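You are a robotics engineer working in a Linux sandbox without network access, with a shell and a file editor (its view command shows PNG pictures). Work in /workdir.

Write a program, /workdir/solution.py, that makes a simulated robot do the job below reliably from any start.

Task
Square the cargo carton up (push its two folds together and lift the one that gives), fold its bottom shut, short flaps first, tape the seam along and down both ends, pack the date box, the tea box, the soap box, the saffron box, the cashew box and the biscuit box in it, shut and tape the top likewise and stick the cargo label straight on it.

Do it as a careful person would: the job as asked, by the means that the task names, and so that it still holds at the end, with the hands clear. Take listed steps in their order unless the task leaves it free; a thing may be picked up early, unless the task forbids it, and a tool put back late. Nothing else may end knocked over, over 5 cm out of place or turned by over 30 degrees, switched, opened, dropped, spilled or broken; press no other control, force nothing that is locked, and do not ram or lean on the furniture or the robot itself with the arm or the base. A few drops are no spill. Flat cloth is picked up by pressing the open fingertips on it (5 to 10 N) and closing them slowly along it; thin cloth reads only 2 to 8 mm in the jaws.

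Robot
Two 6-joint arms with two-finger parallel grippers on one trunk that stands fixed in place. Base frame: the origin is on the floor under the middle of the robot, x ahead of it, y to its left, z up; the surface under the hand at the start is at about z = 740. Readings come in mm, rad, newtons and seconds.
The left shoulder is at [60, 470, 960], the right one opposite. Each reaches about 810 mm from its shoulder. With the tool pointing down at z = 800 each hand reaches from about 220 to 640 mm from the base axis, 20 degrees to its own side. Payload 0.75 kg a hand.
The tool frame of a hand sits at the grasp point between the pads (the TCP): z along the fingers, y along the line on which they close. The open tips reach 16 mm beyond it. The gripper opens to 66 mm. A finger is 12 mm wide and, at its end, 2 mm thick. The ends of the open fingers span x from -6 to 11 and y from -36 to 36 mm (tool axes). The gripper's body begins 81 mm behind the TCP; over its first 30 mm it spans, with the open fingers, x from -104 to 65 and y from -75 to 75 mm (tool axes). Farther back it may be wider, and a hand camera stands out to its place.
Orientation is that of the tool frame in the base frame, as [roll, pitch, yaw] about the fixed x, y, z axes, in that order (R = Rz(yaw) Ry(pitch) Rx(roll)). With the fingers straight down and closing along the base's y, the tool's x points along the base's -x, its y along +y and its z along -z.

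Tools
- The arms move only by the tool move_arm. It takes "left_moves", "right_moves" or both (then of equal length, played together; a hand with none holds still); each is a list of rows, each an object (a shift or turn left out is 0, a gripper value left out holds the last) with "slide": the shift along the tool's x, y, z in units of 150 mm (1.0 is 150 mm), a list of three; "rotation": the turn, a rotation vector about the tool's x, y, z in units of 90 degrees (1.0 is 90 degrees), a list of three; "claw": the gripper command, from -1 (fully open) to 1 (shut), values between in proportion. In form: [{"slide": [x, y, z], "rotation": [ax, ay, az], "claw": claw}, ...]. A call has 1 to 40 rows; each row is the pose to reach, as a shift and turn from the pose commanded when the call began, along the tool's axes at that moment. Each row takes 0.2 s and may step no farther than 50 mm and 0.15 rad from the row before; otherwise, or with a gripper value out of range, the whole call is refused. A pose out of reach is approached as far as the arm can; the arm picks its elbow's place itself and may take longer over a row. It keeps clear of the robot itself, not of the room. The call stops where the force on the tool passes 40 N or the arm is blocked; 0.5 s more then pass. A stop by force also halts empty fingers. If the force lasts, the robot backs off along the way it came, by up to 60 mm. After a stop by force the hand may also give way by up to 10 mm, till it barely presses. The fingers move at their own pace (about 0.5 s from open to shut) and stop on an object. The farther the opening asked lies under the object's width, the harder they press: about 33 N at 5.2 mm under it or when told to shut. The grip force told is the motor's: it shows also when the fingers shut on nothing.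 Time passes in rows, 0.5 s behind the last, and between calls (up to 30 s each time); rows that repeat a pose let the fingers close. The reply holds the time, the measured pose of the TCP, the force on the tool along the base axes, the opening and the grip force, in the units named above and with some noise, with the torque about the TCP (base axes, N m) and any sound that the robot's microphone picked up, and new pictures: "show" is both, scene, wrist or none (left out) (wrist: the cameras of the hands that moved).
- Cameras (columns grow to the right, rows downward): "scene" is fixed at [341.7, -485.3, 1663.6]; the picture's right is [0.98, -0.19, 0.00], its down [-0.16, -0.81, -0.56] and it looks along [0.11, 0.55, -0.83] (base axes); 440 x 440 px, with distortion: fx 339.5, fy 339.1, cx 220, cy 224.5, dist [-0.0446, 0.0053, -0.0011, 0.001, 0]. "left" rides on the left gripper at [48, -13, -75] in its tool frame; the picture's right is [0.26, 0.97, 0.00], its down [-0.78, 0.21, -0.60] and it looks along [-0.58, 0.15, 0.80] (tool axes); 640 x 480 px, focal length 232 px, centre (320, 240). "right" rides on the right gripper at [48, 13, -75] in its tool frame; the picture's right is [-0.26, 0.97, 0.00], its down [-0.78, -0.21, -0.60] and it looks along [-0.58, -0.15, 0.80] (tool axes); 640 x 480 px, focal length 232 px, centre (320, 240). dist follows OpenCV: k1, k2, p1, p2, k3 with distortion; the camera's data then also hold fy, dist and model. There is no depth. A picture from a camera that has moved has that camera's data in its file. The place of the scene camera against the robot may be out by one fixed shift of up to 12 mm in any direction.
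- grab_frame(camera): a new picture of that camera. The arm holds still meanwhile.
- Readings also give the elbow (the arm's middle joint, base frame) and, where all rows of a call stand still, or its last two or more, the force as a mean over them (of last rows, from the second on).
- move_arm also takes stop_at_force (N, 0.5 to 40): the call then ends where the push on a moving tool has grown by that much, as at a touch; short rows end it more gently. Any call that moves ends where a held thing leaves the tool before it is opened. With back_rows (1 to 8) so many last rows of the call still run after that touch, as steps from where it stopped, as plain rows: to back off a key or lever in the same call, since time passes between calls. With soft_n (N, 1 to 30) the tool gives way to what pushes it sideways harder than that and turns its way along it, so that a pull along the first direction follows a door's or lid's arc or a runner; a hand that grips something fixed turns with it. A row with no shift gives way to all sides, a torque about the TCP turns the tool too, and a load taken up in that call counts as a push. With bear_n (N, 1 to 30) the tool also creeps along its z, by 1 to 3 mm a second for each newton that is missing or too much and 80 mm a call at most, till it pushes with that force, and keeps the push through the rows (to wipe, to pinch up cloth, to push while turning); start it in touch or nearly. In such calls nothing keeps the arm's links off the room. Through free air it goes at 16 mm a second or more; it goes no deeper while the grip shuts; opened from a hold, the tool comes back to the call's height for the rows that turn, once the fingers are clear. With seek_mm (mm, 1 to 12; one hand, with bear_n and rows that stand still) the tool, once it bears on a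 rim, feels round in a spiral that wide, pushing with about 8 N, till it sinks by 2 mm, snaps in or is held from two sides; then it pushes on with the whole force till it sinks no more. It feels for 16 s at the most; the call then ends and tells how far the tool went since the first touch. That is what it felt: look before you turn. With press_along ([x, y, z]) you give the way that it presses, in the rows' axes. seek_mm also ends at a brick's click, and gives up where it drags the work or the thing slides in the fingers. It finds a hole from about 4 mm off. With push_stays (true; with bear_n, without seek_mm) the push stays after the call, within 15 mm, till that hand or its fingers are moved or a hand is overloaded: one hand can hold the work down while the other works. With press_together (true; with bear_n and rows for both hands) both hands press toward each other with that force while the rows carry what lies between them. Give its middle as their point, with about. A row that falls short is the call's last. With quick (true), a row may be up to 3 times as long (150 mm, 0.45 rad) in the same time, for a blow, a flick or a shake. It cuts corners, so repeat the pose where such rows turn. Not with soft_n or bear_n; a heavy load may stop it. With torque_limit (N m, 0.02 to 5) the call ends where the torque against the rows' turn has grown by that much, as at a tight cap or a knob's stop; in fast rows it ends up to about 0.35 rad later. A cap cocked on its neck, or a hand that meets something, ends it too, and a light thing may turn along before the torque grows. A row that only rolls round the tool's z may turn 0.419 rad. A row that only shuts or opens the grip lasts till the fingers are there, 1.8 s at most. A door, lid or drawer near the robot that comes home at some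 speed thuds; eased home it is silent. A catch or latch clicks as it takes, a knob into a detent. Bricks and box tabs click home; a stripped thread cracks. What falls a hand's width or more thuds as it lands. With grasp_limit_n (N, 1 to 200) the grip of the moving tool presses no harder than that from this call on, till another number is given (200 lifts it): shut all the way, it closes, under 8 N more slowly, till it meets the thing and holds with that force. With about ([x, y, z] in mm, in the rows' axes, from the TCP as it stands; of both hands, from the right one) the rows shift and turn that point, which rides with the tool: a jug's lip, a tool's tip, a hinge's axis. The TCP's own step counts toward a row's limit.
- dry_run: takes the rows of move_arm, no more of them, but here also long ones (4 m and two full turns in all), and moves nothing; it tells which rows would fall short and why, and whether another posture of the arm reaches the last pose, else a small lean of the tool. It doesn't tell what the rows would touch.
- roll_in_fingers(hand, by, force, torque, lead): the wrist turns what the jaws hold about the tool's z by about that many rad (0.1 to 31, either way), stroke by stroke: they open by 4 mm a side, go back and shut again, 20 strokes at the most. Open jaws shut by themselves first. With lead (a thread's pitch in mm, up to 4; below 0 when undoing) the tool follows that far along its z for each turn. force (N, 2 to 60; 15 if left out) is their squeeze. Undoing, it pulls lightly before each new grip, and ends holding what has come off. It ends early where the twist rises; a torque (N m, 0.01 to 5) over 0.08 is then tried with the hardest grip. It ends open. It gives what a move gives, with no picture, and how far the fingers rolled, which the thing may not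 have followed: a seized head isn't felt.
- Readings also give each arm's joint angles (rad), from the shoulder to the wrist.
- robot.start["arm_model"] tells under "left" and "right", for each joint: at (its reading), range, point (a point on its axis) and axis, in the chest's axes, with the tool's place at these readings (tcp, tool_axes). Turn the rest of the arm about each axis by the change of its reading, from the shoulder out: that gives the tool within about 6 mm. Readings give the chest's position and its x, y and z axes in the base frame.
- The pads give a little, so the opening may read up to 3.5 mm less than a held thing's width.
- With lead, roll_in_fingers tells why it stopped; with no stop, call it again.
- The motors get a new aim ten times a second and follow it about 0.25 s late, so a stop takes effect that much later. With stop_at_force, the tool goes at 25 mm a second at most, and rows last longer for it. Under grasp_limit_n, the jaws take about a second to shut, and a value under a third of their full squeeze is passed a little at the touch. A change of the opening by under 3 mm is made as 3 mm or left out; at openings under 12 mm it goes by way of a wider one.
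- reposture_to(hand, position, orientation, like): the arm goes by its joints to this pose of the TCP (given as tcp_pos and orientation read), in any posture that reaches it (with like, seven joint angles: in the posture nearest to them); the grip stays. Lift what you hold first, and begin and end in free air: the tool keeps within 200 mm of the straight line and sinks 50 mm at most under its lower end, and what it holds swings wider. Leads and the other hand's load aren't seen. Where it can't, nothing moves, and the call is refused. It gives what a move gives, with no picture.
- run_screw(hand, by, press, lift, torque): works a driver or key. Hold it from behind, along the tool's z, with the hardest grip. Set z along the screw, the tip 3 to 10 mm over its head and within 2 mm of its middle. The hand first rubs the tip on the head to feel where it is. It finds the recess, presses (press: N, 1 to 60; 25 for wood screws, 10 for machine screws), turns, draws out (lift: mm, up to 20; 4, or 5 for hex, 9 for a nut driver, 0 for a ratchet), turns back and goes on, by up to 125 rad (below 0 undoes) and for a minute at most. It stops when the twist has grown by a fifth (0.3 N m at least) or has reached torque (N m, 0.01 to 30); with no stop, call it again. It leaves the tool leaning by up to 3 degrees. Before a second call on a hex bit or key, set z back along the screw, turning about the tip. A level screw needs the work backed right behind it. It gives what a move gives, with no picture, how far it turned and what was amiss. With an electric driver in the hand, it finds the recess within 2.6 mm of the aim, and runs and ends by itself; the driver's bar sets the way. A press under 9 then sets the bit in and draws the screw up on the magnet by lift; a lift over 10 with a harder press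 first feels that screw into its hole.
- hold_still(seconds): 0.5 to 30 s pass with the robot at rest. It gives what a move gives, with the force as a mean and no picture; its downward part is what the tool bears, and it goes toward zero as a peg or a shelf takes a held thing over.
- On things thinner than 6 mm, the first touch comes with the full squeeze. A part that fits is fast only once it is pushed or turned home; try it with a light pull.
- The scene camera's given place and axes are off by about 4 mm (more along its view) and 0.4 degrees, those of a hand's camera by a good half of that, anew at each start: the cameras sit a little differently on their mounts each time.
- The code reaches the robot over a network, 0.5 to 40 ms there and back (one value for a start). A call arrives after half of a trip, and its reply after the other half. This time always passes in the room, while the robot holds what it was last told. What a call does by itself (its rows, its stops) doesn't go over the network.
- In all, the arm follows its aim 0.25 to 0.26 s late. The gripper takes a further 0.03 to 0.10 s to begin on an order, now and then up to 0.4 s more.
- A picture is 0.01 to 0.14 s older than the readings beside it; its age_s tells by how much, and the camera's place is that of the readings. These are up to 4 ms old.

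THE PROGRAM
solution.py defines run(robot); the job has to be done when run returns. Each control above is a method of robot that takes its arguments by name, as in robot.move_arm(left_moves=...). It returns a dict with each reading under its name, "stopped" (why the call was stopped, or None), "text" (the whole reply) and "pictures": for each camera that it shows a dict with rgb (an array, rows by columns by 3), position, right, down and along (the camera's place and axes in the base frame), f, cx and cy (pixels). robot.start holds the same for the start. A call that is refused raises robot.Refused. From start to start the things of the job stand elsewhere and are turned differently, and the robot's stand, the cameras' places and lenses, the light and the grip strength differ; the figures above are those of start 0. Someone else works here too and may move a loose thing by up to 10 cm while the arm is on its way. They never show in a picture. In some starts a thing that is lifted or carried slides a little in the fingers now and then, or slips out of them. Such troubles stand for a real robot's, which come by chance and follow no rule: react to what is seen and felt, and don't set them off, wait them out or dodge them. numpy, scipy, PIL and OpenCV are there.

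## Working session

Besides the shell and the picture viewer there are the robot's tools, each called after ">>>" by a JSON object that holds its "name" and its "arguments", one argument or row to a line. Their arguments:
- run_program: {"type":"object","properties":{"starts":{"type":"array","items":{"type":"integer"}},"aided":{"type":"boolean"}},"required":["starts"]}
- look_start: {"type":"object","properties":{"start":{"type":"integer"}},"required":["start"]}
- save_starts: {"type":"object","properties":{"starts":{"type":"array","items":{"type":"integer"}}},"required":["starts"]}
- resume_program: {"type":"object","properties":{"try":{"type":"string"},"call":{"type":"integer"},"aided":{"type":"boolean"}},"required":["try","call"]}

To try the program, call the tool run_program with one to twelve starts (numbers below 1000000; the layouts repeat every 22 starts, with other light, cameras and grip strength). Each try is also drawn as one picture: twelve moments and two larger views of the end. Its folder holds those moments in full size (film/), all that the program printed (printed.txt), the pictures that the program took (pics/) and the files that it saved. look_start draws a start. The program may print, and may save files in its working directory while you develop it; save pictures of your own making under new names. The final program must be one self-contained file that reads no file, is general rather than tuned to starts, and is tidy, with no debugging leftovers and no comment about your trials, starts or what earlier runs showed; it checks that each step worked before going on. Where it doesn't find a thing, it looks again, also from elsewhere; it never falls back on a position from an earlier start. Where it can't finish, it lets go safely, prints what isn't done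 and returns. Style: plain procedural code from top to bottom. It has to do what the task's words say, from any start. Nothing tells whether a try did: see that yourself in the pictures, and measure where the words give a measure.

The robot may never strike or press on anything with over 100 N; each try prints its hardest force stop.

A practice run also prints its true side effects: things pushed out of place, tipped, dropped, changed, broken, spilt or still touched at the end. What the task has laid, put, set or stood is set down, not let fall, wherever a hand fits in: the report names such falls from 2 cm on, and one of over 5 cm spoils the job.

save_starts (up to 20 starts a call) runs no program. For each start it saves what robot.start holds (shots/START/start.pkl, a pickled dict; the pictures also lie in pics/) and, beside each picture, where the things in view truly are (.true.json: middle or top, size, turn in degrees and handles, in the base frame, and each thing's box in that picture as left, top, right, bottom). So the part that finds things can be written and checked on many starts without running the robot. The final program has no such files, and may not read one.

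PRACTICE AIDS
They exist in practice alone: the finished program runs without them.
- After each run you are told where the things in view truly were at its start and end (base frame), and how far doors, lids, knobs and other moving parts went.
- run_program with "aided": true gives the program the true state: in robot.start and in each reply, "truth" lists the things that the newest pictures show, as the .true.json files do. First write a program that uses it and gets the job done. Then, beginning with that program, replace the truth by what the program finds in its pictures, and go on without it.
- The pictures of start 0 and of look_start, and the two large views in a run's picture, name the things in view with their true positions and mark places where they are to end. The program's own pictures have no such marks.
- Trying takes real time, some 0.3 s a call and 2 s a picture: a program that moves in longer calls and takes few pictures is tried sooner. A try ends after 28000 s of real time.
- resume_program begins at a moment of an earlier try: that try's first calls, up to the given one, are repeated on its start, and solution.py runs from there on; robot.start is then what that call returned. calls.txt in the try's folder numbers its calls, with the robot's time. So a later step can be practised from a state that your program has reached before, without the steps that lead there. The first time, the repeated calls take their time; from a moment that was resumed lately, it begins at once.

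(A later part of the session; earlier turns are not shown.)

>>> {"name": "run_program", "arguments": {
  "starts": [79,80,81,82,83,84,85,88,89,90],
  "aided": true
}}

```text
start 79: the program ran to its end; ended at 550 s after 246 calls; force stops 0; side effects: none; picture: runs/092_start79/film.png
truly, at the start (base frame, mm): cargo carton middle [470.0, 135.0, 742.0], turned -90.0 degrees; date box middle [479.0, 538.0, 758.0], turned 166.0 degrees; tea box middle [357.0, 393.0, 760.0], turned 179.0 degrees; soap box middle [395.0, 310.0, 755.0], turned -21.0 degrees; saffron box middle [651.0, 513.0, 751.0], turned -160.0 degrees; cashew box middle [545.0, 437.0, 759.0], turned -111.0 degrees; biscuit box middle [653.0, 427.0, 757.0], turned 173.0 degrees; cargo label middle [370.0, -265.0, 815.0], turned -90.0 degrees; cargo carton back bottom flap middle [376.0, -35.0, 752.0], turned to 0.0 degrees (shut 90.0, open 0.0); cargo carton right bottom flap middle [380.0, -70.0, 745.0], turned to -0.0 degrees (shut 90.0, open 0.0); cargo carton back wall middle [470.0, -35.0, 752.0], turned to 178.0 degrees (shut 90.0, open 0.0); cargo carton right wall middle [470.0, -70.0, 745.0], turned to 2.0 degrees (shut 90.0, open 0.0); cargo carton front bottom flap middle [376.0, 135.0, 742.0], turned to 0.0 degrees (shut 90.0, open 0.0); cargo carton left bottom flap middle [380.0, 170.0, 749.0], turned to 0.0 degrees (shut 90.0, open 0.0); cargo carton back top flap middle [564.0, -35.0, 752.0], turned to 0.0 degrees (shut 90.0, open 0.0); cargo carton left wall middle [470.0, 170.0, 749.0], turned to 2.0 degrees (shut 90.0, open 0.0)
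truly, at the end (base frame, mm): cargo carton middle [344.0, -108.0, 876.0], turned -31.0 degrees; date box middle [479.0, 538.0, 758.0], turned 166.0 degrees; cargo carton inside top [389.0, -34.0, 921.0], turned -31.0 degrees; tea box middle [357.0, 393.0, 760.0], turned 179.0 degrees; soap box middle [395.0, 310.0, 755.0], turned -21.0 degrees; saffron box middle [651.0, 513.0, 751.0], turned -160.0 degrees; cashew box middle [545.0, 437.0, 759.0], turned -111.0 degrees; biscuit box middle [653.0, 427.0, 757.0], turned 173.0 degrees; cargo label middle [370.0, -265.0, 815.0], turned -90.0 degrees; cargo carton right wall middle [496.0, -99.0, 876.0], turned to 87.8 degrees (shut 90.0, open 0.0); cargo carton left bottom flap middle [324.0, 4.0, 923.0], turned to 90.0 degrees (shut 90.0, open 0.0); cargo carton right bottom flap middle [460.0, -75.0, 923.0], turned to 90.0 degrees (shut 90.0, open 0.0); cargo carton left wall middle [288.0, 28.0, 876.0], turned to 87.8 degrees (shut 90.0, open 0.0); cargo carton back bottom flap middle [417.0, 0.0, 927.0], turned to 90.3 degrees (shut 90.0, open 0.0); cargo carton front bottom flap middle [366.0, -71.0, 927.0], turned to 90.2 degrees (shut 90.0, open 0.0); cargo carton right top flap middle [496.0, -99.0, 787.0], turned to -0.0 degrees (shut 90.0, open 0.0)
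truly, parts that move: cargo carton back bottom flap turns from 90 (shut) to 0 (open) degrees: 0 at the start, -2.7 to 90.3 on the way, 90.3 at the end; cargo carton right bottom flap turns from 90 (shut) to 0 (open) degrees: -0 at the start, -0 to 111.1 on the way, 90 at the end; cargo carton back wall turns from 90 (shut) to 0 (open) degrees: 178 at the start, 45 to 178 on the way, 92.2 at the end; cargo carton right wall turns from 90 (shut) to 0 (open) degrees: 2 at the start, 2 to 135 on the way, 87.8 at the end; cargo carton front bottom flap turns from 90 (shut) to 0 (open) degrees: 0 at the start, -1.5 to 90.3 on the way, 90.2 at the end; cargo carton left bottom flap turns from 90 (shut) to 0 (open) degrees: 0 at the start, 0 to 110.4 on the way, 90 at the end; cargo carton back top flap turns from 90 (shut) to 0 (open) degrees: 0 at the start, -1.1 to 0.1 on the way, -0.9 at the end; cargo carton left wall turns from 90 (shut) to 0 (open) degrees: 2 at the start, 2 to 110.4 on the way, 87.8 at the end
Taping is broken off, as the tape gun slipped.

start 80: the program ran to its end; ended at 578 s after 242 calls; force stops 0; side effects: none; picture: runs/092_start80/film.png
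truly, at the start (base frame, mm): cargo carton middle [513.0, 170.0, 742.0], turned -89.0 degrees; date box middle [296.0, 331.0, 758.0], turned 13.0 degrees; cargo carton inside top [468.0, 170.0, 828.0], turned -89.0 degrees; tea box middle [477.0, 539.0, 760.0], turned -108.0 degrees; soap box middle [312.0, 448.0, 755.0], turned 37.0 degrees; saffron box middle [417.0, 385.0, 751.0], turned -177.0 degrees; cashew box middle [555.0, 346.0, 759.0], turned 10.0 degrees; biscuit box middle [633.0, 425.0, 757.0], turned 176.0 degrees; cargo label middle [312.0, -309.0, 815.0], turned -67.0 degrees; cargo carton back bottom flap middle [421.0, -1.0, 752.0], turned to 0.0 degrees (shut 90.0, open 0.0); cargo carton front bottom flap middle [419.0, 169.0, 742.0], turned to 0.0 degrees (shut 90.0, open 0.0); cargo carton back wall middle [515.0, 1.0, 752.0], turned to 178.0 degrees (shut 90.0, open 0.0); cargo carton left bottom flap middle [423.0, 205.0, 749.0], turned to 0.0 degrees (shut 90.0, open 0.0); label feeder middle [336.0, -298.0, 777.0], turned -67.0 degrees; cargo carton left wall middle [513.0, 206.0, 749.0], turned to 2.0 degrees (shut 90.0, open 0.0); cargo carton back top flap middle [609.0, 2.0, 752.0], turned to 0.0 degrees (shut 90.0, open 0.0)
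truly, at the end (base frame, mm): cargo carton middle [348.0, -112.0, 876.0], turned -32.0 degrees; date box middle [296.0, 331.0, 758.0], turned 13.0 degrees; tea box middle [477.0, 539.0, 760.0], turned -108.0 degrees; soap box middle [312.0, 448.0, 755.0], turned 37.0 degrees; saffron box middle [417.0, 385.0, 751.0], turned -177.0 degrees; cashew box middle [555.0, 346.0, 759.0], turned 10.0 degrees; biscuit box middle [633.0, 425.0, 757.0], turned 176.0 degrees; cargo label middle [312.0, -309.0, 815.0], turned -67.0 degrees; label feeder middle [336.0, -298.0, 777.0], turned -67.0 degrees; cargo carton front bottom flap middle [366.0, -83.0, 953.0], turned to 53.1 degrees (shut 90.0, open 0.0); cargo carton right bottom flap middle [464.0, -81.0, 924.0], turned to 88.9 degrees (shut 90.0, open 0.0); cargo carton front top flap middle [348.0, -111.0, 783.0], turned to 1.6 degrees (shut 90.0, open 0.0); cargo carton right wall middle [500.0, -105.0, 876.0], turned to 87.9 degrees (shut 90.0, open 0.0); cargo carton left wall middle [294.0, 25.0, 876.0], turned to 87.9 degrees (shut 90.0, open 0.0); cargo carton left bottom flap middle [329.0, 1.0, 924.0], turned to 88.9 degrees (shut 90.0, open 0.0)
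truly, parts that move: cargo carton back bottom flap turns from 90 (shut) to 0 (open) degrees: 0 at the start, -2.7 to 90.3 on the way, 53.1 at the end; cargo carton front bottom flap turns from 90 (shut) to 0 (open) degrees: 0 at the start, -1.5 to 90.3 on the way, 53.1 at the end; cargo carton back wall turns from 90 (shut) to 0 (open) degrees: 178 at the start, 45 to 178 on the way, 92.1 at the end; cargo carton left bottom flap turns from 90 (shut) to 0 (open) degrees: 0 at the start, 0 to 110.3 on the way, 88.9 at the end; cargo carton left wall turns from 90 (shut) to 0 (open) degrees: 2 at the start, 2 to 108.6 on the way, 87.9 at the end; cargo carton back top flap turns from 90 (shut) to 0 (open) degrees: 0 at the start, -2.3 to 0 on the way, -0.7 at the end; cargo carton left top flap turns from 90 (shut) to 0 (open) degrees: 0 at the start, 0 to 0 on the way, -0 at the end; cargo carton right bottom flap turns from 90 (shut) to 0 (open) degrees: -0 at the start, -0 to 110.8 on the way, 88.9 at the end
Taping is broken off, as the tape gun slipped.
Stopped, as a pose is out of the right arm's reach. Not done: tape1, flip, pack, slide, shut2, tape2, label, home.

start 81: the program ran to its end; ended at 1045 s after 411 calls; force stops 0; side effects: none; picture: runs/092_start81/film.png
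truly, at the start (base frame, mm): cargo carton middle [370.0, 135.0, 742.0], turned -90.0 degrees; date box middle [543.0, 393.0, 758.0], turned -116.0 degrees; cargo carton inside top [325.0, 135.0, 828.0], turned -90.0 degrees; tea box middle [430.0, 392.0, 760.0], turned 12.0 degrees; soap box middle [392.0, 303.0, 755.0], turned -179.0 degrees; saffron box middle [273.0, 359.0, 751.0], turned 15.0 degrees; cashew box middle [484.0, 522.0, 759.0], turned -122.0 degrees; biscuit box middle [263.0, 542.0, 757.0], turned -77.0 degrees; cargo label middle [270.0, -265.0, 815.0], turned -90.0 degrees; cargo carton back bottom flap middle [276.0, -35.0, 752.0], turned to 0.0 degrees (shut 90.0, open 0.0); cargo carton front bottom flap middle [276.0, 135.0, 742.0], turned to 0.0 degrees (shut 90.0, open 0.0); cargo carton left bottom flap middle [280.0, 170.0, 749.0], turned to 0.0 degrees (shut 90.0, open 0.0); cargo carton back wall middle [370.0, -35.0, 752.0], turned to 178.0 degrees (shut 90.0, open 0.0); cargo carton left wall middle [370.0, 170.0, 749.0], turned to 2.0 degrees (shut 90.0, open 0.0); cargo carton back top flap middle [464.0, -35.0, 752.0], turned to 0.0 degrees (shut 90.0, open 0.0); cargo carton front top flap middle [464.0, 135.0, 742.0], turned to 0.0 degrees (shut 90.0, open 0.0)
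truly, at the end (base frame, mm): cargo carton middle [311.0, -100.0, 876.0], turned -40.0 degrees; date box middle [543.0, 393.0, 758.0], turned -116.0 degrees; cargo carton inside top [367.0, -34.0, 921.0], turned -40.0 degrees; tea box middle [430.0, 392.0, 760.0], turned 12.0 degrees; soap box middle [392.0, 303.0, 755.0], turned -179.0 degrees; saffron box middle [273.0, 359.0, 751.0], turned 15.0 degrees; cashew box middle [484.0, 522.0, 759.0], turned -122.0 degrees; biscuit box middle [263.0, 542.0, 757.0], turned -77.0 degrees; cargo label middle [270.0, -265.0, 815.0], turned -90.0 degrees; label feeder middle [296.0, -265.0, 777.0], turned -90.0 degrees; red tape gun middle [521.0, -373.0, 769.0], turned 80.0 degrees; cargo carton front bottom flap middle [339.0, -67.0, 927.0], turned to 90.2 degrees (shut 90.0, open 0.0); cargo carton right wall middle [462.0, -115.0, 876.0], turned to 87.8 degrees (shut 90.0, open 0.0); cargo carton front top flap middle [312.0, -99.0, 783.0], turned to 2.0 degrees (shut 90.0, open 0.0); cargo carton left wall middle [277.0, 43.0, 876.0], turned to 87.8 degrees (shut 90.0, open 0.0); cargo carton left bottom flap middle [309.0, 14.0, 923.0], turned to 90.0 degrees (shut 90.0, open 0.0)
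truly, parts that move: cargo carton back bottom flap turns from 90 (shut) to 0 (open) degrees: 0 at the start, -2.7 to 90.3 on the way, 90.3 at the end; cargo carton front bottom flap turns from 90 (shut) to 0 (open) degrees: 0 at the start, -1.5 to 90.3 on the way, 90.2 at the end; cargo carton left bottom flap turns from 90 (shut) to 0 (open) degrees: 0 at the start, 0 to 114.2 on the way, 90 at the end; cargo carton back wall turns from 90 (shut) to 0 (open) degrees: 178 at the start, 45 to 178 on the way, 92.2 at the end; cargo carton left wall turns from 90 (shut) to 0 (open) degrees: 2 at the start, 2 to 110.6 on the way, 87.8 at the end; cargo carton back top flap turns from 90 (shut) to 0 (open) degrees: 0 at the start, -1.7 to 0.2 on the way, -0.1 at the end; cargo carton front top flap turns from 90 (shut) to 0 (open) degrees: 0 at the start, 0 to 4 on the way, 2 at the end; cargo carton left top flap turns from 90 (shut) to 0 (open) degrees: 0 at the start, 0 to 0 on the way, 0 at the end
Taping is broken off, as the tape gun slipped.
Stopped, as the tape is not all along the seam and down both ends. Not done: tape1, flip, pack, slide, shut2, tape2, label, home.

start 82: the program ran to its end; ended at 739 s after 316 calls; force stops 0; side effects: none; picture: runs/092_start82/film.png
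truly, at the start (base frame, mm): cargo carton middle [379.0, 94.0, 742.0], turned -62.0 degrees; date box middle [321.0, 297.0, 758.0], turned -12.0 degrees; cargo carton inside top [340.0, 73.0, 828.0], turned -62.0 degrees; tea box middle [330.0, 413.0, 760.0], turned -136.0 degrees; soap box middle [448.0, 299.0, 755.0], turned 9.0 degrees; saffron box middle [430.0, 470.0, 751.0], turned -7.0 degrees; cashew box middle [532.0, 422.0, 759.0], turned -59.0 degrees; biscuit box middle [701.0, 401.0, 757.0], turned -116.0 degrees; cargo label middle [303.0, -315.0, 815.0], turned -76.0 degrees; cargo carton front bottom flap middle [296.0, 50.0, 742.0], turned to 0.0 degrees (shut 90.0, open 0.0); cargo carton left bottom flap middle [283.0, 82.0, 749.0], turned to 0.0 degrees (shut 90.0, open 0.0); cargo carton left wall middle [362.0, 125.0, 749.0], turned to 2.0 degrees (shut 90.0, open 0.0); cargo carton back bottom flap middle [377.0, -100.0, 752.0], turned to 0.0 degrees (shut 90.0, open 0.0); cargo carton back wall middle [460.0, -55.0, 752.0], turned to 178.0 degrees (shut 90.0, open 0.0); cargo carton front top flap middle [461.0, 139.0, 742.0], turned to 0.0 degrees (shut 90.0, open 0.0); cargo carton left top flap middle [441.0, 168.0, 749.0], turned to 0.0 degrees (shut 90.0, open 0.0)
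truly, at the end (base frame, mm): cargo carton middle [337.0, -109.0, 876.0], turned -36.0 degrees; date box middle [321.0, 297.0, 758.0], turned -12.0 degrees; cargo carton inside top [387.0, -39.0, 921.0], turned -36.0 degrees; tea box middle [330.0, 413.0, 760.0], turned -136.0 degrees; soap box middle [448.0, 299.0, 755.0], turned 9.0 degrees; saffron box middle [430.0, 470.0, 751.0], turned -7.0 degrees; cashew box middle [532.0, 422.0, 759.0], turned -59.0 degrees; biscuit box middle [701.0, 401.0, 757.0], turned -116.0 degrees; cargo label middle [303.0, -315.0, 815.0], turned -76.0 degrees; cargo carton left bottom flap middle [325.0, 4.0, 923.0], turned to 90.0 degrees (shut 90.0, open 0.0); cargo carton right bottom flap middle [455.0, -85.0, 923.0], turned to 90.0 degrees (shut 90.0, open 0.0); cargo carton right wall middle [489.0, -112.0, 876.0], turned to 87.8 degrees (shut 90.0, open 0.0); cargo carton left wall middle [291.0, 31.0, 876.0], turned to 87.8 degrees (shut 90.0, open 0.0); cargo carton front bottom flap middle [362.0, -74.0, 927.0], turned to 90.2 degrees (shut 90.0, open 0.0); cargo carton back bottom flap middle [418.0, -7.0, 927.0], turned to 90.3 degrees (shut 90.0, open 0.0); cargo carton right top flap middle [489.0, -112.0, 787.0], turned to -0.0 degrees (shut 90.0, open 0.0)
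truly, parts that move: cargo carton front bottom flap turns from 90 (shut) to 0 (open) degrees: 0 at the start, -1.5 to 90.3 on the way, 90.2 at the end; cargo carton left bottom flap turns from 90 (shut) to 0 (open) degrees: 0 at the start, 0 to 113.6 on the way, 90 at the end; cargo carton left wall turns from 90 (shut) to 0 (open) degrees: 2 at the start, 2 to 109.6 on the way, 87.8 at the end; cargo carton back bottom flap turns from 90 (shut) to 0 (open) degrees: 0 at the start, -2.8 to 90.3 on the way, 90.3 at the end; cargo carton back wall turns from 90 (shut) to 0 (open) degrees: 178 at the start, 45 to 178 on the way, 92.2 at the end; cargo carton front top flap turns from 90 (shut) to 0 (open) degrees: 0 at the start, 0 to 4.3 on the way, 0.9 at the end; cargo carton left top flap turns from 90 (shut) to 0 (open) degrees: 0 at the start, 0 to 0 on the way, -0 at the end; cargo carton back top flap turns from 90 (shut) to 0 (open) degrees: 0 at the start, -1.8 to 0.7 on the way, 0.7 at the end
Taping is broken off, as the tape gun slipped.

start 83: the program ran to its end; ended at 1320 s after 480 calls; force stops 0; side effects: none; picture: runs/092_start83/film.png
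truly, at the start (base frame, mm): cargo carton middle [470.0, 135.0, 742.0], turned -90.0 degrees; date box middle [499.0, 539.0, 758.0], turned 82.0 degrees; cargo carton inside top [425.0, 135.0, 828.0], turned -90.0 degrees; tea box middle [314.0, 501.0, 760.0], turned -101.0 degrees; soap box middle [408.0, 320.0, 755.0], turned 5.0 degrees; saffron box middle [636.0, 523.0, 751.0], turned 153.0 degrees; cashew box middle [503.0, 422.0, 759.0], turned 122.0 degrees; biscuit box middle [656.0, 339.0, 757.0], turned -107.0 degrees; cargo label middle [370.0, -265.0, 815.0], turned -90.0 degrees; cargo carton back bottom flap middle [376.0, -35.0, 752.0], turned to 0.0 degrees (shut 90.0, open 0.0); cargo carton front bottom flap middle [376.0, 135.0, 742.0], turned to 0.0 degrees (shut 90.0, open 0.0); cargo carton left bottom flap middle [380.0, 170.0, 749.0], turned to 0.0 degrees (shut 90.0, open 0.0); cargo carton back wall middle [470.0, -35.0, 752.0], turned to 178.0 degrees (shut 90.0, open 0.0); cargo carton left wall middle [470.0, 170.0, 749.0], turned to 2.0 degrees (shut 90.0, open 0.0); cargo carton back top flap middle [564.0, -35.0, 752.0], turned to 0.0 degrees (shut 90.0, open 0.0); label feeder middle [396.0, -265.0, 777.0], turned -90.0 degrees
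truly, at the end (base frame, mm): cargo carton middle [345.0, -109.0, 876.0], turned -31.0 degrees; date box middle [499.0, 539.0, 758.0], turned 82.0 degrees; cargo carton inside top [390.0, -35.0, 921.0], turned -31.0 degrees; tea box middle [314.0, 501.0, 760.0], turned -101.0 degrees; soap box middle [408.0, 320.0, 755.0], turned 5.0 degrees; saffron box middle [636.0, 523.0, 751.0], turned 153.0 degrees; cashew box middle [503.0, 422.0, 759.0], turned 122.0 degrees; biscuit box middle [656.0, 339.0, 757.0], turned -107.0 degrees; cargo label middle [370.0, -265.0, 815.0], turned -90.0 degrees; cargo carton left bottom flap middle [325.0, 3.0, 923.0], turned to 90.0 degrees (shut 90.0, open 0.0); cargo carton right wall middle [497.0, -100.0, 876.0], turned to 87.8 degrees (shut 90.0, open 0.0); cargo carton right bottom flap middle [461.0, -76.0, 923.0], turned to 90.0 degrees (shut 90.0, open 0.0); cargo carton left wall middle [289.0, 27.0, 876.0], turned to 87.8 degrees (shut 90.0, open 0.0); cargo carton back bottom flap middle [419.0, -1.0, 927.0], turned to 90.3 degrees (shut 90.0, open 0.0); cargo carton front bottom flap middle [368.0, -72.0, 927.0], turned to 90.2 degrees (shut 90.0, open 0.0); cargo carton back wall middle [441.0, 36.0, 876.0], turned to 92.2 degrees (shut 90.0, open 0.0)
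truly, parts that move: cargo carton back bottom flap turns from 90 (shut) to 0 (open) degrees: 0 at the start, -2.6 to 90.3 on the way, 90.3 at the end; cargo carton front bottom flap turns from 90 (shut) to 0 (open) degrees: 0 at the start, -1.3 to 90.3 on the way, 90.2 at the end; cargo carton left bottom flap turns from 90 (shut) to 0 (open) degrees: 0 at the start, 0 to 111 on the way, 90 at the end; cargo carton back wall turns from 90 (shut) to 0 (open) degrees: 178 at the start, 45 to 178 on the way, 92.2 at the end; cargo carton left wall turns from 90 (shut) to 0 (open) degrees: 2 at the start, 2 to 111.1 on the way, 87.8 at the end; cargo carton back top flap turns from 90 (shut) to 0 (open) degrees: 0 at the start, -5.5 to 1.5 on the way, 1.5 at the end; cargo carton left top flap turns from 90 (shut) to 0 (open) degrees: 0 at the start, 0 to 0 on the way, 0 at the end; cargo carton front top flap turns from 90 (shut) to 0 (open) degrees: 0 at the start, 0 to 7.1 on the way, 1.3 at the end
Taping is broken off, as the tape gun slipped.

start 84: the program ran to its end; ended at 1225 s after 456 calls; force stops 0; side effects: none; picture: runs/092_start84/film.png
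truly, at the start (base frame, mm): cargo carton middle [383.0, 102.0, 742.0], turned -86.0 degrees; date box middle [331.0, 334.0, 758.0], turned 96.0 degrees; cargo carton inside top [339.0, 99.0, 828.0], turned -86.0 degrees; tea box middle [611.0, 442.0, 760.0], turned 66.0 degrees; soap box middle [308.0, 450.0, 755.0], turned -153.0 degrees; saffron box middle [509.0, 341.0, 751.0], turned -74.0 degrees; cashew box middle [619.0, 306.0, 759.0], turned 99.0 degrees; biscuit box middle [453.0, 475.0, 757.0], turned -20.0 degrees; cargo label middle [292.0, -286.0, 815.0], turned -101.0 degrees; cargo carton back bottom flap middle [300.0, -74.0, 752.0], turned to 0.0 degrees (shut 90.0, open 0.0); cargo carton front bottom flap middle [289.0, 96.0, 742.0], turned to 0.0 degrees (shut 90.0, open 0.0); cargo carton left bottom flap middle [291.0, 131.0, 749.0], turned to 0.0 degrees (shut 90.0, open 0.0); cargo carton back wall middle [394.0, -68.0, 752.0], turned to 178.0 degrees (shut 90.0, open 0.0); cargo carton left wall middle [381.0, 137.0, 749.0], turned to 2.0 degrees (shut 90.0, open 0.0); cargo carton back top flap middle [488.0, -62.0, 752.0], turned to 0.0 degrees (shut 90.0, open 0.0); cargo carton front top flap middle [477.0, 108.0, 742.0], turned to 0.0 degrees (shut 90.0, open 0.0)
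truly, at the end (base frame, mm): cargo carton middle [307.0, -91.0, 876.0], turned -38.0 degrees; date box middle [331.0, 334.0, 758.0], turned 96.0 degrees; cargo carton inside top [360.0, -22.0, 921.0], turned -38.0 degrees; tea box middle [611.0, 442.0, 760.0], turned 66.0 degrees; soap box middle [308.0, 450.0, 755.0], turned -153.0 degrees; saffron box middle [509.0, 341.0, 751.0], turned -74.0 degrees; cashew box middle [619.0, 306.0, 759.0], turned 99.0 degrees; biscuit box middle [453.0, 475.0, 757.0], turned -20.0 degrees; cargo label middle [292.0, -286.0, 815.0], turned -101.0 degrees; label feeder middle [318.0, -291.0, 777.0], turned -101.0 degrees; cargo carton front bottom flap middle [328.0, -64.0, 953.0], turned to 52.9 degrees (shut 90.0, open 0.0); cargo carton right bottom flap middle [426.0, -71.0, 924.0], turned to 88.9 degrees (shut 90.0, open 0.0); cargo carton right wall middle [459.0, -99.0, 876.0], turned to 87.7 degrees (shut 90.0, open 0.0); cargo carton left wall middle [267.0, 51.0, 876.0], turned to 87.7 degrees (shut 90.0, open 0.0); cargo carton left bottom flap middle [300.0, 23.0, 924.0], turned to 88.9 degrees (shut 90.0, open 0.0); cargo carton front top flap middle [308.0, -90.0, 783.0], turned to 1.4 degrees (shut 90.0, open 0.0)
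truly, parts that move: cargo carton back bottom flap turns from 90 (shut) to 0 (open) degrees: 0 at the start, -2.7 to 90.3 on the way, 52.8 at the end; cargo carton front bottom flap turns from 90 (shut) to 0 (open) degrees: 0 at the start, -1.5 to 90.3 on the way, 52.9 at the end; cargo carton left bottom flap turns from 90 (shut) to 0 (open) degrees: 0 at the start, 0 to 110.7 on the way, 88.9 at the end; cargo carton back wall turns from 90 (shut) to 0 (open) degrees: 178 at the start, 45 to 178 on the way, 92.3 at the end; cargo carton left wall turns from 90 (shut) to 0 (open) degrees: 2 at the start, 2 to 107.7 on the way, 87.7 at the end; cargo carton back top flap turns from 90 (shut) to 0 (open) degrees: 0 at the start, -2.9 to 0 on the way, -2.9 at the end; cargo carton front top flap turns from 90 (shut) to 0 (open) degrees: 0 at the start, 0 to 6.8 on the way, 1.4 at the end; cargo carton left top flap turns from 90 (shut) to 0 (open) degrees: 0 at the start, 0 to 0.1 on the way, 0.1 at the end
Taping is broken off, as the tape gun slipped.
Stopped, as the gun is nowhere to be seen. Not done: tape1, flip, pack, slide, shut2, tape2, label, home.

start 85: the program ran to its end; ended at 747 s after 286 calls; force stops 0; side effects: none; picture: runs/092_start85/film.png
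truly, at the start (base frame, mm): cargo carton middle [431.0, 49.0, 742.0], turned -86.0 degrees; date box middle [582.0, 430.0, 758.0], turned 165.0 degrees; cargo carton inside top [387.0, 46.0, 828.0], turned -86.0 degrees; tea box middle [388.0, 330.0, 760.0], turned 153.0 degrees; soap box middle [521.0, 283.0, 755.0], turned -1.0 degrees; saffron box middle [428.0, 425.0, 751.0], turned 74.0 degrees; cashew box middle [697.0, 258.0, 759.0], turned 9.0 degrees; biscuit box middle [639.0, 337.0, 757.0], turned 15.0 degrees; cargo label middle [377.0, -334.0, 815.0], turned -95.0 degrees; cargo carton front bottom flap middle [338.0, 42.0, 742.0], turned to 0.0 degrees (shut 90.0, open 0.0); cargo carton left bottom flap middle [339.0, 78.0, 749.0], turned to 0.0 degrees (shut 90.0, open 0.0); cargo carton back bottom flap middle [350.0, -127.0, 752.0], turned to 0.0 degrees (shut 90.0, open 0.0); cargo carton left wall middle [429.0, 84.0, 749.0], turned to 2.0 degrees (shut 90.0, open 0.0); cargo carton back wall middle [444.0, -120.0, 752.0], turned to 178.0 degrees (shut 90.0, open 0.0); cargo carton right wall middle [446.0, -155.0, 745.0], turned to 2.0 degrees (shut 90.0, open 0.0); cargo carton front top flap middle [525.0, 56.0, 742.0], turned to 0.0 degrees (shut 90.0, open 0.0)
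truly, at the end (base frame, mm): cargo carton middle [343.0, -115.0, 876.0], turned -32.0 degrees; date box middle [582.0, 430.0, 758.0], turned 165.0 degrees; tea box middle [388.0, 330.0, 760.0], turned 153.0 degrees; soap box middle [521.0, 283.0, 755.0], turned -1.0 degrees; saffron box middle [428.0, 425.0, 751.0], turned 74.0 degrees; cashew box middle [697.0, 258.0, 759.0], turned 9.0 degrees; biscuit box middle [639.0, 337.0, 757.0], turned 15.0 degrees; cargo label middle [377.0, -334.0, 815.0], turned -95.0 degrees; label feeder middle [403.0, -336.0, 777.0], turned -95.0 degrees; cargo carton front bottom flap middle [361.0, -86.0, 953.0], turned to 53.0 degrees (shut 90.0, open 0.0); cargo carton right bottom flap middle [458.0, -83.0, 924.0], turned to 88.7 degrees (shut 90.0, open 0.0); cargo carton front top flap middle [344.0, -114.0, 783.0], turned to 1.9 degrees (shut 90.0, open 0.0); cargo carton right wall middle [494.0, -107.0, 876.0], turned to 88.3 degrees (shut 90.0, open 0.0); cargo carton left wall middle [287.0, 21.0, 876.0], turned to 88.3 degrees (shut 90.0, open 0.0); cargo carton left bottom flap middle [323.0, -2.0, 924.0], turned to 88.7 degrees (shut 90.0, open 0.0); cargo carton back wall middle [439.0, 30.0, 876.0], turned to 91.7 degrees (shut 90.0, open 0.0)
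truly, parts that move: cargo carton front bottom flap turns from 90 (shut) to 0 (open) degrees: 0 at the start, -1.5 to 90.3 on the way, 53 at the end; cargo carton left bottom flap turns from 90 (shut) to 0 (open) degrees: 0 at the start, 0 to 115 on the way, 88.7 at the end; cargo carton back bottom flap turns from 90 (shut) to 0 (open) degrees: 0 at the start, -2.7 to 90.3 on the way, 53 at the end; cargo carton left wall turns from 90 (shut) to 0 (open) degrees: 2 at the start, 2 to 106.3 on the way, 88.3 at the end; cargo carton back wall turns from 90 (shut) to 0 (open) degrees: 178 at the start, 45 to 178 on the way, 91.7 at the end; cargo carton right wall turns from 90 (shut) to 0 (open) degrees: 2 at the start, 2 to 135 on the way, 88.3 at the end; cargo carton front top flap turns from 90 (shut) to 0 (open) degrees: 0 at the start, 0 to 2.6 on the way, 1.9 at the end; cargo carton left top flap turns from 90 (shut) to 0 (open) degrees: 0 at the start, 0 to 0 on the way, 0 at the end
Taping is broken off, as the tape gun slipped.
Stopped, as a pose is out of the right arm's reach. Not done: tape1, flip, pack, slide, shut2, tape2, label, home.

start 88: the program ran to its end; ended at 771 s after 348 calls; force stops 0; side effects: none; picture: runs/092_start88/film.png
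truly, at the start (base frame, mm): cargo carton middle [427.0, 107.0, 742.0], turned -73.0 degrees; date box middle [347.0, 339.0, 758.0], turned -76.0 degrees; cargo carton inside top [385.0, 94.0, 828.0], turned -73.0 degrees; tea box middle [352.0, 494.0, 760.0], turned -90.0 degrees; soap box middle [657.0, 161.0, 755.0], turned 98.0 degrees; saffron box middle [480.0, 331.0, 751.0], turned -47.0 degrees; cashew box middle [605.0, 279.0, 759.0], turned 175.0 degrees; biscuit box middle [533.0, 547.0, 757.0], turned 87.0 degrees; cargo label middle [360.0, -310.0, 815.0], turned -65.0 degrees; cargo carton front bottom flap middle [338.0, 80.0, 742.0], turned to 0.0 degrees (shut 90.0, open 0.0); cargo carton left bottom flap middle [331.0, 115.0, 749.0], turned to 0.0 degrees (shut 90.0, open 0.0); cargo carton back bottom flap middle [387.0, -83.0, 752.0], turned to 0.0 degrees (shut 90.0, open 0.0); cargo carton left wall middle [417.0, 141.0, 749.0], turned to 2.0 degrees (shut 90.0, open 0.0); cargo carton back wall middle [477.0, -55.0, 752.0], turned to 178.0 degrees (shut 90.0, open 0.0); cargo carton left top flap middle [503.0, 167.0, 749.0], turned to 0.0 degrees (shut 90.0, open 0.0); cargo carton front top flap middle [517.0, 135.0, 742.0], turned to 0.0 degrees (shut 90.0, open 0.0)
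truly, at the end (base frame, mm): cargo carton middle [337.0, -98.0, 876.0], turned -33.0 degrees; date box middle [347.0, 339.0, 758.0], turned -76.0 degrees; cargo carton inside top [384.0, -26.0, 921.0], turned -33.0 degrees; tea box middle [352.0, 494.0, 760.0], turned -90.0 degrees; soap box middle [657.0, 161.0, 755.0], turned 98.0 degrees; saffron box middle [480.0, 331.0, 751.0], turned -47.0 degrees; cashew box middle [605.0, 279.0, 759.0], turned 175.0 degrees; biscuit box middle [533.0, 547.0, 757.0], turned 87.0 degrees; cargo label middle [360.0, -310.0, 815.0], turned -65.0 degrees; cargo carton left bottom flap middle [320.0, 14.0, 923.0], turned to 90.0 degrees (shut 90.0, open 0.0); cargo carton right wall middle [489.0, -93.0, 876.0], turned to 87.8 degrees (shut 90.0, open 0.0); cargo carton right bottom flap middle [454.0, -69.0, 923.0], turned to 90.0 degrees (shut 90.0, open 0.0); cargo carton left wall middle [284.0, 39.0, 876.0], turned to 87.8 degrees (shut 90.0, open 0.0); cargo carton back bottom flap middle [413.0, 8.0, 927.0], turned to 90.3 degrees (shut 90.0, open 0.0); cargo carton front bottom flap middle [360.0, -62.0, 927.0], turned to 90.2 degrees (shut 90.0, open 0.0); cargo carton right top flap middle [488.0, -93.0, 787.0], turned to 1.5 degrees (shut 90.0, open 0.0)
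truly, parts that move: cargo carton front bottom flap turns from 90 (shut) to 0 (open) degrees: 0 at the start, -1.5 to 90.3 on the way, 90.2 at the end; cargo carton left bottom flap turns from 90 (shut) to 0 (open) degrees: 0 at the start, 0 to 114 on the way, 90 at the end; cargo carton back bottom flap turns from 90 (shut) to 0 (open) degrees: 0 at the start, -2.4 to 90.3 on the way, 90.3 at the end; cargo carton left wall turns from 90 (shut) to 0 (open) degrees: 2 at the start, 2 to 135 on the way, 87.8 at the end; cargo carton back wall turns from 90 (shut) to 0 (open) degrees: 178 at the start, 45 to 178 on the way, 92.2 at the end; cargo carton left top flap turns from 90 (shut) to 0 (open) degrees: 0 at the start, 0 to 0 on the way, 0 at the end; cargo carton front top flap turns from 90 (shut) to 0 (open) degrees: 0 at the start, 0 to 4.5 on the way, 0.2 at the end; cargo carton back top flap turns from 90 (shut) to 0 (open) degrees: 0 at the start, -2 to 0.2 on the way, -0.8 at the end
Taping is broken off, as the tape gun slipped.
Taping is broken off, as the tape gun slipped.

start 89: the program ran to its end; ended at 602 s after 269 calls; force stops 0; side effects: none; picture: runs/092_start89/film.png
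truly, at the start (base frame, mm): cargo carton middle [430.0, 120.0, 742.0], turned -99.0 degrees; date box middle [340.0, 359.0, 758.0], turned -89.0 degrees; cargo carton inside top [386.0, 127.0, 828.0], turned -99.0 degrees; tea box middle [338.0, 503.0, 760.0], turned 104.0 degrees; soap box middle [477.0, 490.0, 755.0], turned -65.0 degrees; saffron box middle [623.0, 468.0, 751.0], turned 160.0 degrees; cashew box middle [508.0, 305.0, 759.0], turned 14.0 degrees; biscuit box middle [724.0, 366.0, 757.0], turned -143.0 degrees; cargo label middle [371.0, -295.0, 815.0], turned -60.0 degrees; cargo carton back bottom flap middle [311.0, -34.0, 752.0], turned to 0.0 degrees (shut 90.0, open 0.0); cargo carton back wall middle [404.0, -48.0, 752.0], turned to 178.0 degrees (shut 90.0, open 0.0); cargo carton front bottom flap middle [337.0, 134.0, 742.0], turned to 0.0 degrees (shut 90.0, open 0.0); cargo carton right wall middle [399.0, -83.0, 745.0], turned to 2.0 degrees (shut 90.0, open 0.0); cargo carton left bottom flap middle [346.0, 168.0, 749.0], turned to 0.0 degrees (shut 90.0, open 0.0); cargo carton left wall middle [435.0, 155.0, 749.0], turned to 2.0 degrees (shut 90.0, open 0.0); cargo carton back top flap middle [497.0, -62.0, 752.0], turned to 0.0 degrees (shut 90.0, open 0.0)
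truly, at the end (base frame, mm): cargo carton middle [345.0, -106.0, 876.0], turned -33.0 degrees; date box middle [340.0, 359.0, 758.0], turned -89.0 degrees; cargo carton inside top [393.0, -33.0, 921.0], turned -33.0 degrees; tea box middle [338.0, 503.0, 760.0], turned 104.0 degrees; soap box middle [477.0, 490.0, 755.0], turned -65.0 degrees; saffron box middle [623.0, 468.0, 751.0], turned 160.0 degrees; cashew box middle [508.0, 305.0, 759.0], turned 14.0 degrees; biscuit box middle [724.0, 366.0, 757.0], turned -143.0 degrees; cargo label middle [371.0, -295.0, 815.0], turned -60.0 degrees; cargo carton left bottom flap middle [329.0, 7.0, 923.0], turned to 90.0 degrees (shut 90.0, open 0.0); cargo carton right bottom flap middle [462.0, -77.0, 923.0], turned to 90.0 degrees (shut 90.0, open 0.0); cargo carton left wall middle [294.0, 32.0, 876.0], turned to 87.8 degrees (shut 90.0, open 0.0); cargo carton right wall middle [498.0, -102.0, 876.0], turned to 87.8 degrees (shut 90.0, open 0.0); cargo carton back bottom flap middle [422.0, -1.0, 927.0], turned to 90.3 degrees (shut 90.0, open 0.0); cargo carton front bottom flap middle [369.0, -70.0, 927.0], turned to 90.2 degrees (shut 90.0, open 0.0); cargo carton back wall middle [446.0, 36.0, 876.0], turned to 92.2 degrees (shut 90.0, open 0.0)
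truly, parts that move: cargo carton back bottom flap turns from 90 (shut) to 0 (open) degrees: 0 at the start, -2.5 to 90.3 on the way, 90.3 at the end; cargo carton back wall turns from 90 (shut) to 0 (open) degrees: 178 at the start, 45 to 178 on the way, 92.2 at the end; cargo carton front bottom flap turns from 90 (shut) to 0 (open) degrees: 0 at the start, -1.4 to 90.3 on the way, 90.2 at the end; cargo carton right wall turns from 90 (shut) to 0 (open) degrees: 2 at the start, 2 to 135 on the way, 87.8 at the end; cargo carton left bottom flap turns from 90 (shut) to 0 (open) degrees: 0 at the start, 0 to 111.7 on the way, 90 at the end; cargo carton left wall turns from 90 (shut) to 0 (open) degrees: 2 at the start, 2 to 111.3 on the way, 87.8 at the end; cargo carton back top flap turns from 90 (shut) to 0 (open) degrees: 0 at the start, -1.9 to 0.1 on the way, -0.6 at the end; cargo carton left top flap turns from 90 (shut) to 0 (open) degrees: 0 at the start, 0 to 0 on the way, 0 at the end
Taping is broken off, as the tape gun slipped.

start 90: the program ran to its end; ended at 563 s after 244 calls; force stops 0; side effects: none; picture: runs/092_start90/film.png
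truly, at the start (base frame, mm): cargo carton middle [429.0, 113.0, 742.0], turned -90.0 degrees; date box middle [290.0, 383.0, 758.0], turned 61.0 degrees; cargo carton inside top [385.0, 113.0, 828.0], turned -90.0 degrees; tea box middle [294.0, 512.0, 760.0], turned -140.0 degrees; soap box middle [408.0, 487.0, 755.0], turned -170.0 degrees; saffron box middle [554.0, 280.0, 751.0], turned -179.0 degrees; cashew box middle [462.0, 308.0, 759.0], turned 63.0 degrees; biscuit box middle [582.0, 381.0, 757.0], turned -111.0 degrees; cargo label middle [302.0, -287.0, 815.0], turned -119.0 degrees; cargo carton front bottom flap middle [335.0, 113.0, 742.0], turned to 0.0 degrees (shut 90.0, open 0.0); cargo carton back bottom flap middle [334.0, -56.0, 752.0], turned to 0.0 degrees (shut 90.0, open 0.0); cargo carton left bottom flap middle [339.0, 149.0, 749.0], turned to 0.0 degrees (shut 90.0, open 0.0); cargo carton back wall middle [428.0, -57.0, 752.0], turned to 178.0 degrees (shut 90.0, open 0.0); cargo carton left wall middle [429.0, 148.0, 749.0], turned to 2.0 degrees (shut 90.0, open 0.0); cargo carton front top flap middle [523.0, 112.0, 742.0], turned to 0.0 degrees (shut 90.0, open 0.0); cargo carton back top flap middle [522.0, -58.0, 752.0], turned to 0.0 degrees (shut 90.0, open 0.0)
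truly, at the end (base frame, mm): cargo carton middle [349.0, -103.0, 876.0], turned -32.0 degrees; date box middle [290.0, 383.0, 758.0], turned 61.0 degrees; cargo carton inside top [395.0, -30.0, 921.0], turned -32.0 degrees; tea box middle [294.0, 512.0, 760.0], turned -140.0 degrees; soap box middle [408.0, 487.0, 755.0], turned -170.0 degrees; saffron box middle [554.0, 280.0, 751.0], turned -179.0 degrees; cashew box middle [462.0, 308.0, 759.0], turned 63.0 degrees; biscuit box middle [582.0, 381.0, 757.0], turned -111.0 degrees; cargo label middle [302.0, -287.0, 815.0], turned -119.0 degrees; cargo carton left bottom flap middle [331.0, 9.0, 923.0], turned to 90.0 degrees (shut 90.0, open 0.0); cargo carton right bottom flap middle [466.0, -72.0, 923.0], turned to 90.0 degrees (shut 90.0, open 0.0); cargo carton right wall middle [501.0, -96.0, 876.0], turned to 87.8 degrees (shut 90.0, open 0.0); cargo carton left wall middle [295.0, 33.0, 876.0], turned to 87.8 degrees (shut 90.0, open 0.0); cargo carton back bottom flap middle [424.0, 4.0, 927.0], turned to 90.3 degrees (shut 90.0, open 0.0); cargo carton front bottom flap middle [372.0, -67.0, 927.0], turned to 90.2 degrees (shut 90.0, open 0.0); cargo carton back wall middle [447.0, 40.0, 876.0], turned to 92.2 degrees (shut 90.0, open 0.0)
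truly, parts that move: cargo carton front bottom flap turns from 90 (shut) to 0 (open) degrees: 0 at the start, -1.4 to 90.3 on the way, 90.2 at the end; cargo carton back bottom flap turns from 90 (shut) to 0 (open) degrees: 0 at the start, -2.6 to 90.3 on the way, 90.3 at the end; cargo carton left bottom flap turns from 90 (shut) to 0 (open) degrees: 0 at the start, 0 to 113.2 on the way, 90 at the end; cargo carton back wall turns from 90 (shut) to 0 (open) degrees: 178 at the start, 45 to 178 on the way, 92.2 at the end; cargo carton left wall turns from 90 (shut) to 0 (open) degrees: 2 at the start, 2 to 106.5 on the way, 87.8 at the end; cargo carton front top flap turns from 90 (shut) to 0 (open) degrees: 0 at the start, 0 to 6.9 on the way, 2.1 at the end; cargo carton back top flap turns from 90 (shut) to 0 (open) degrees: 0 at the start, -2 to 1 on the way, 1 at the end; cargo carton left top flap turns from 90 (shut) to 0 (open) degrees: 0 at the start, 0 to 0 on the way, -0 at the end
Taping is broken off, as the tape gun slipped.
```

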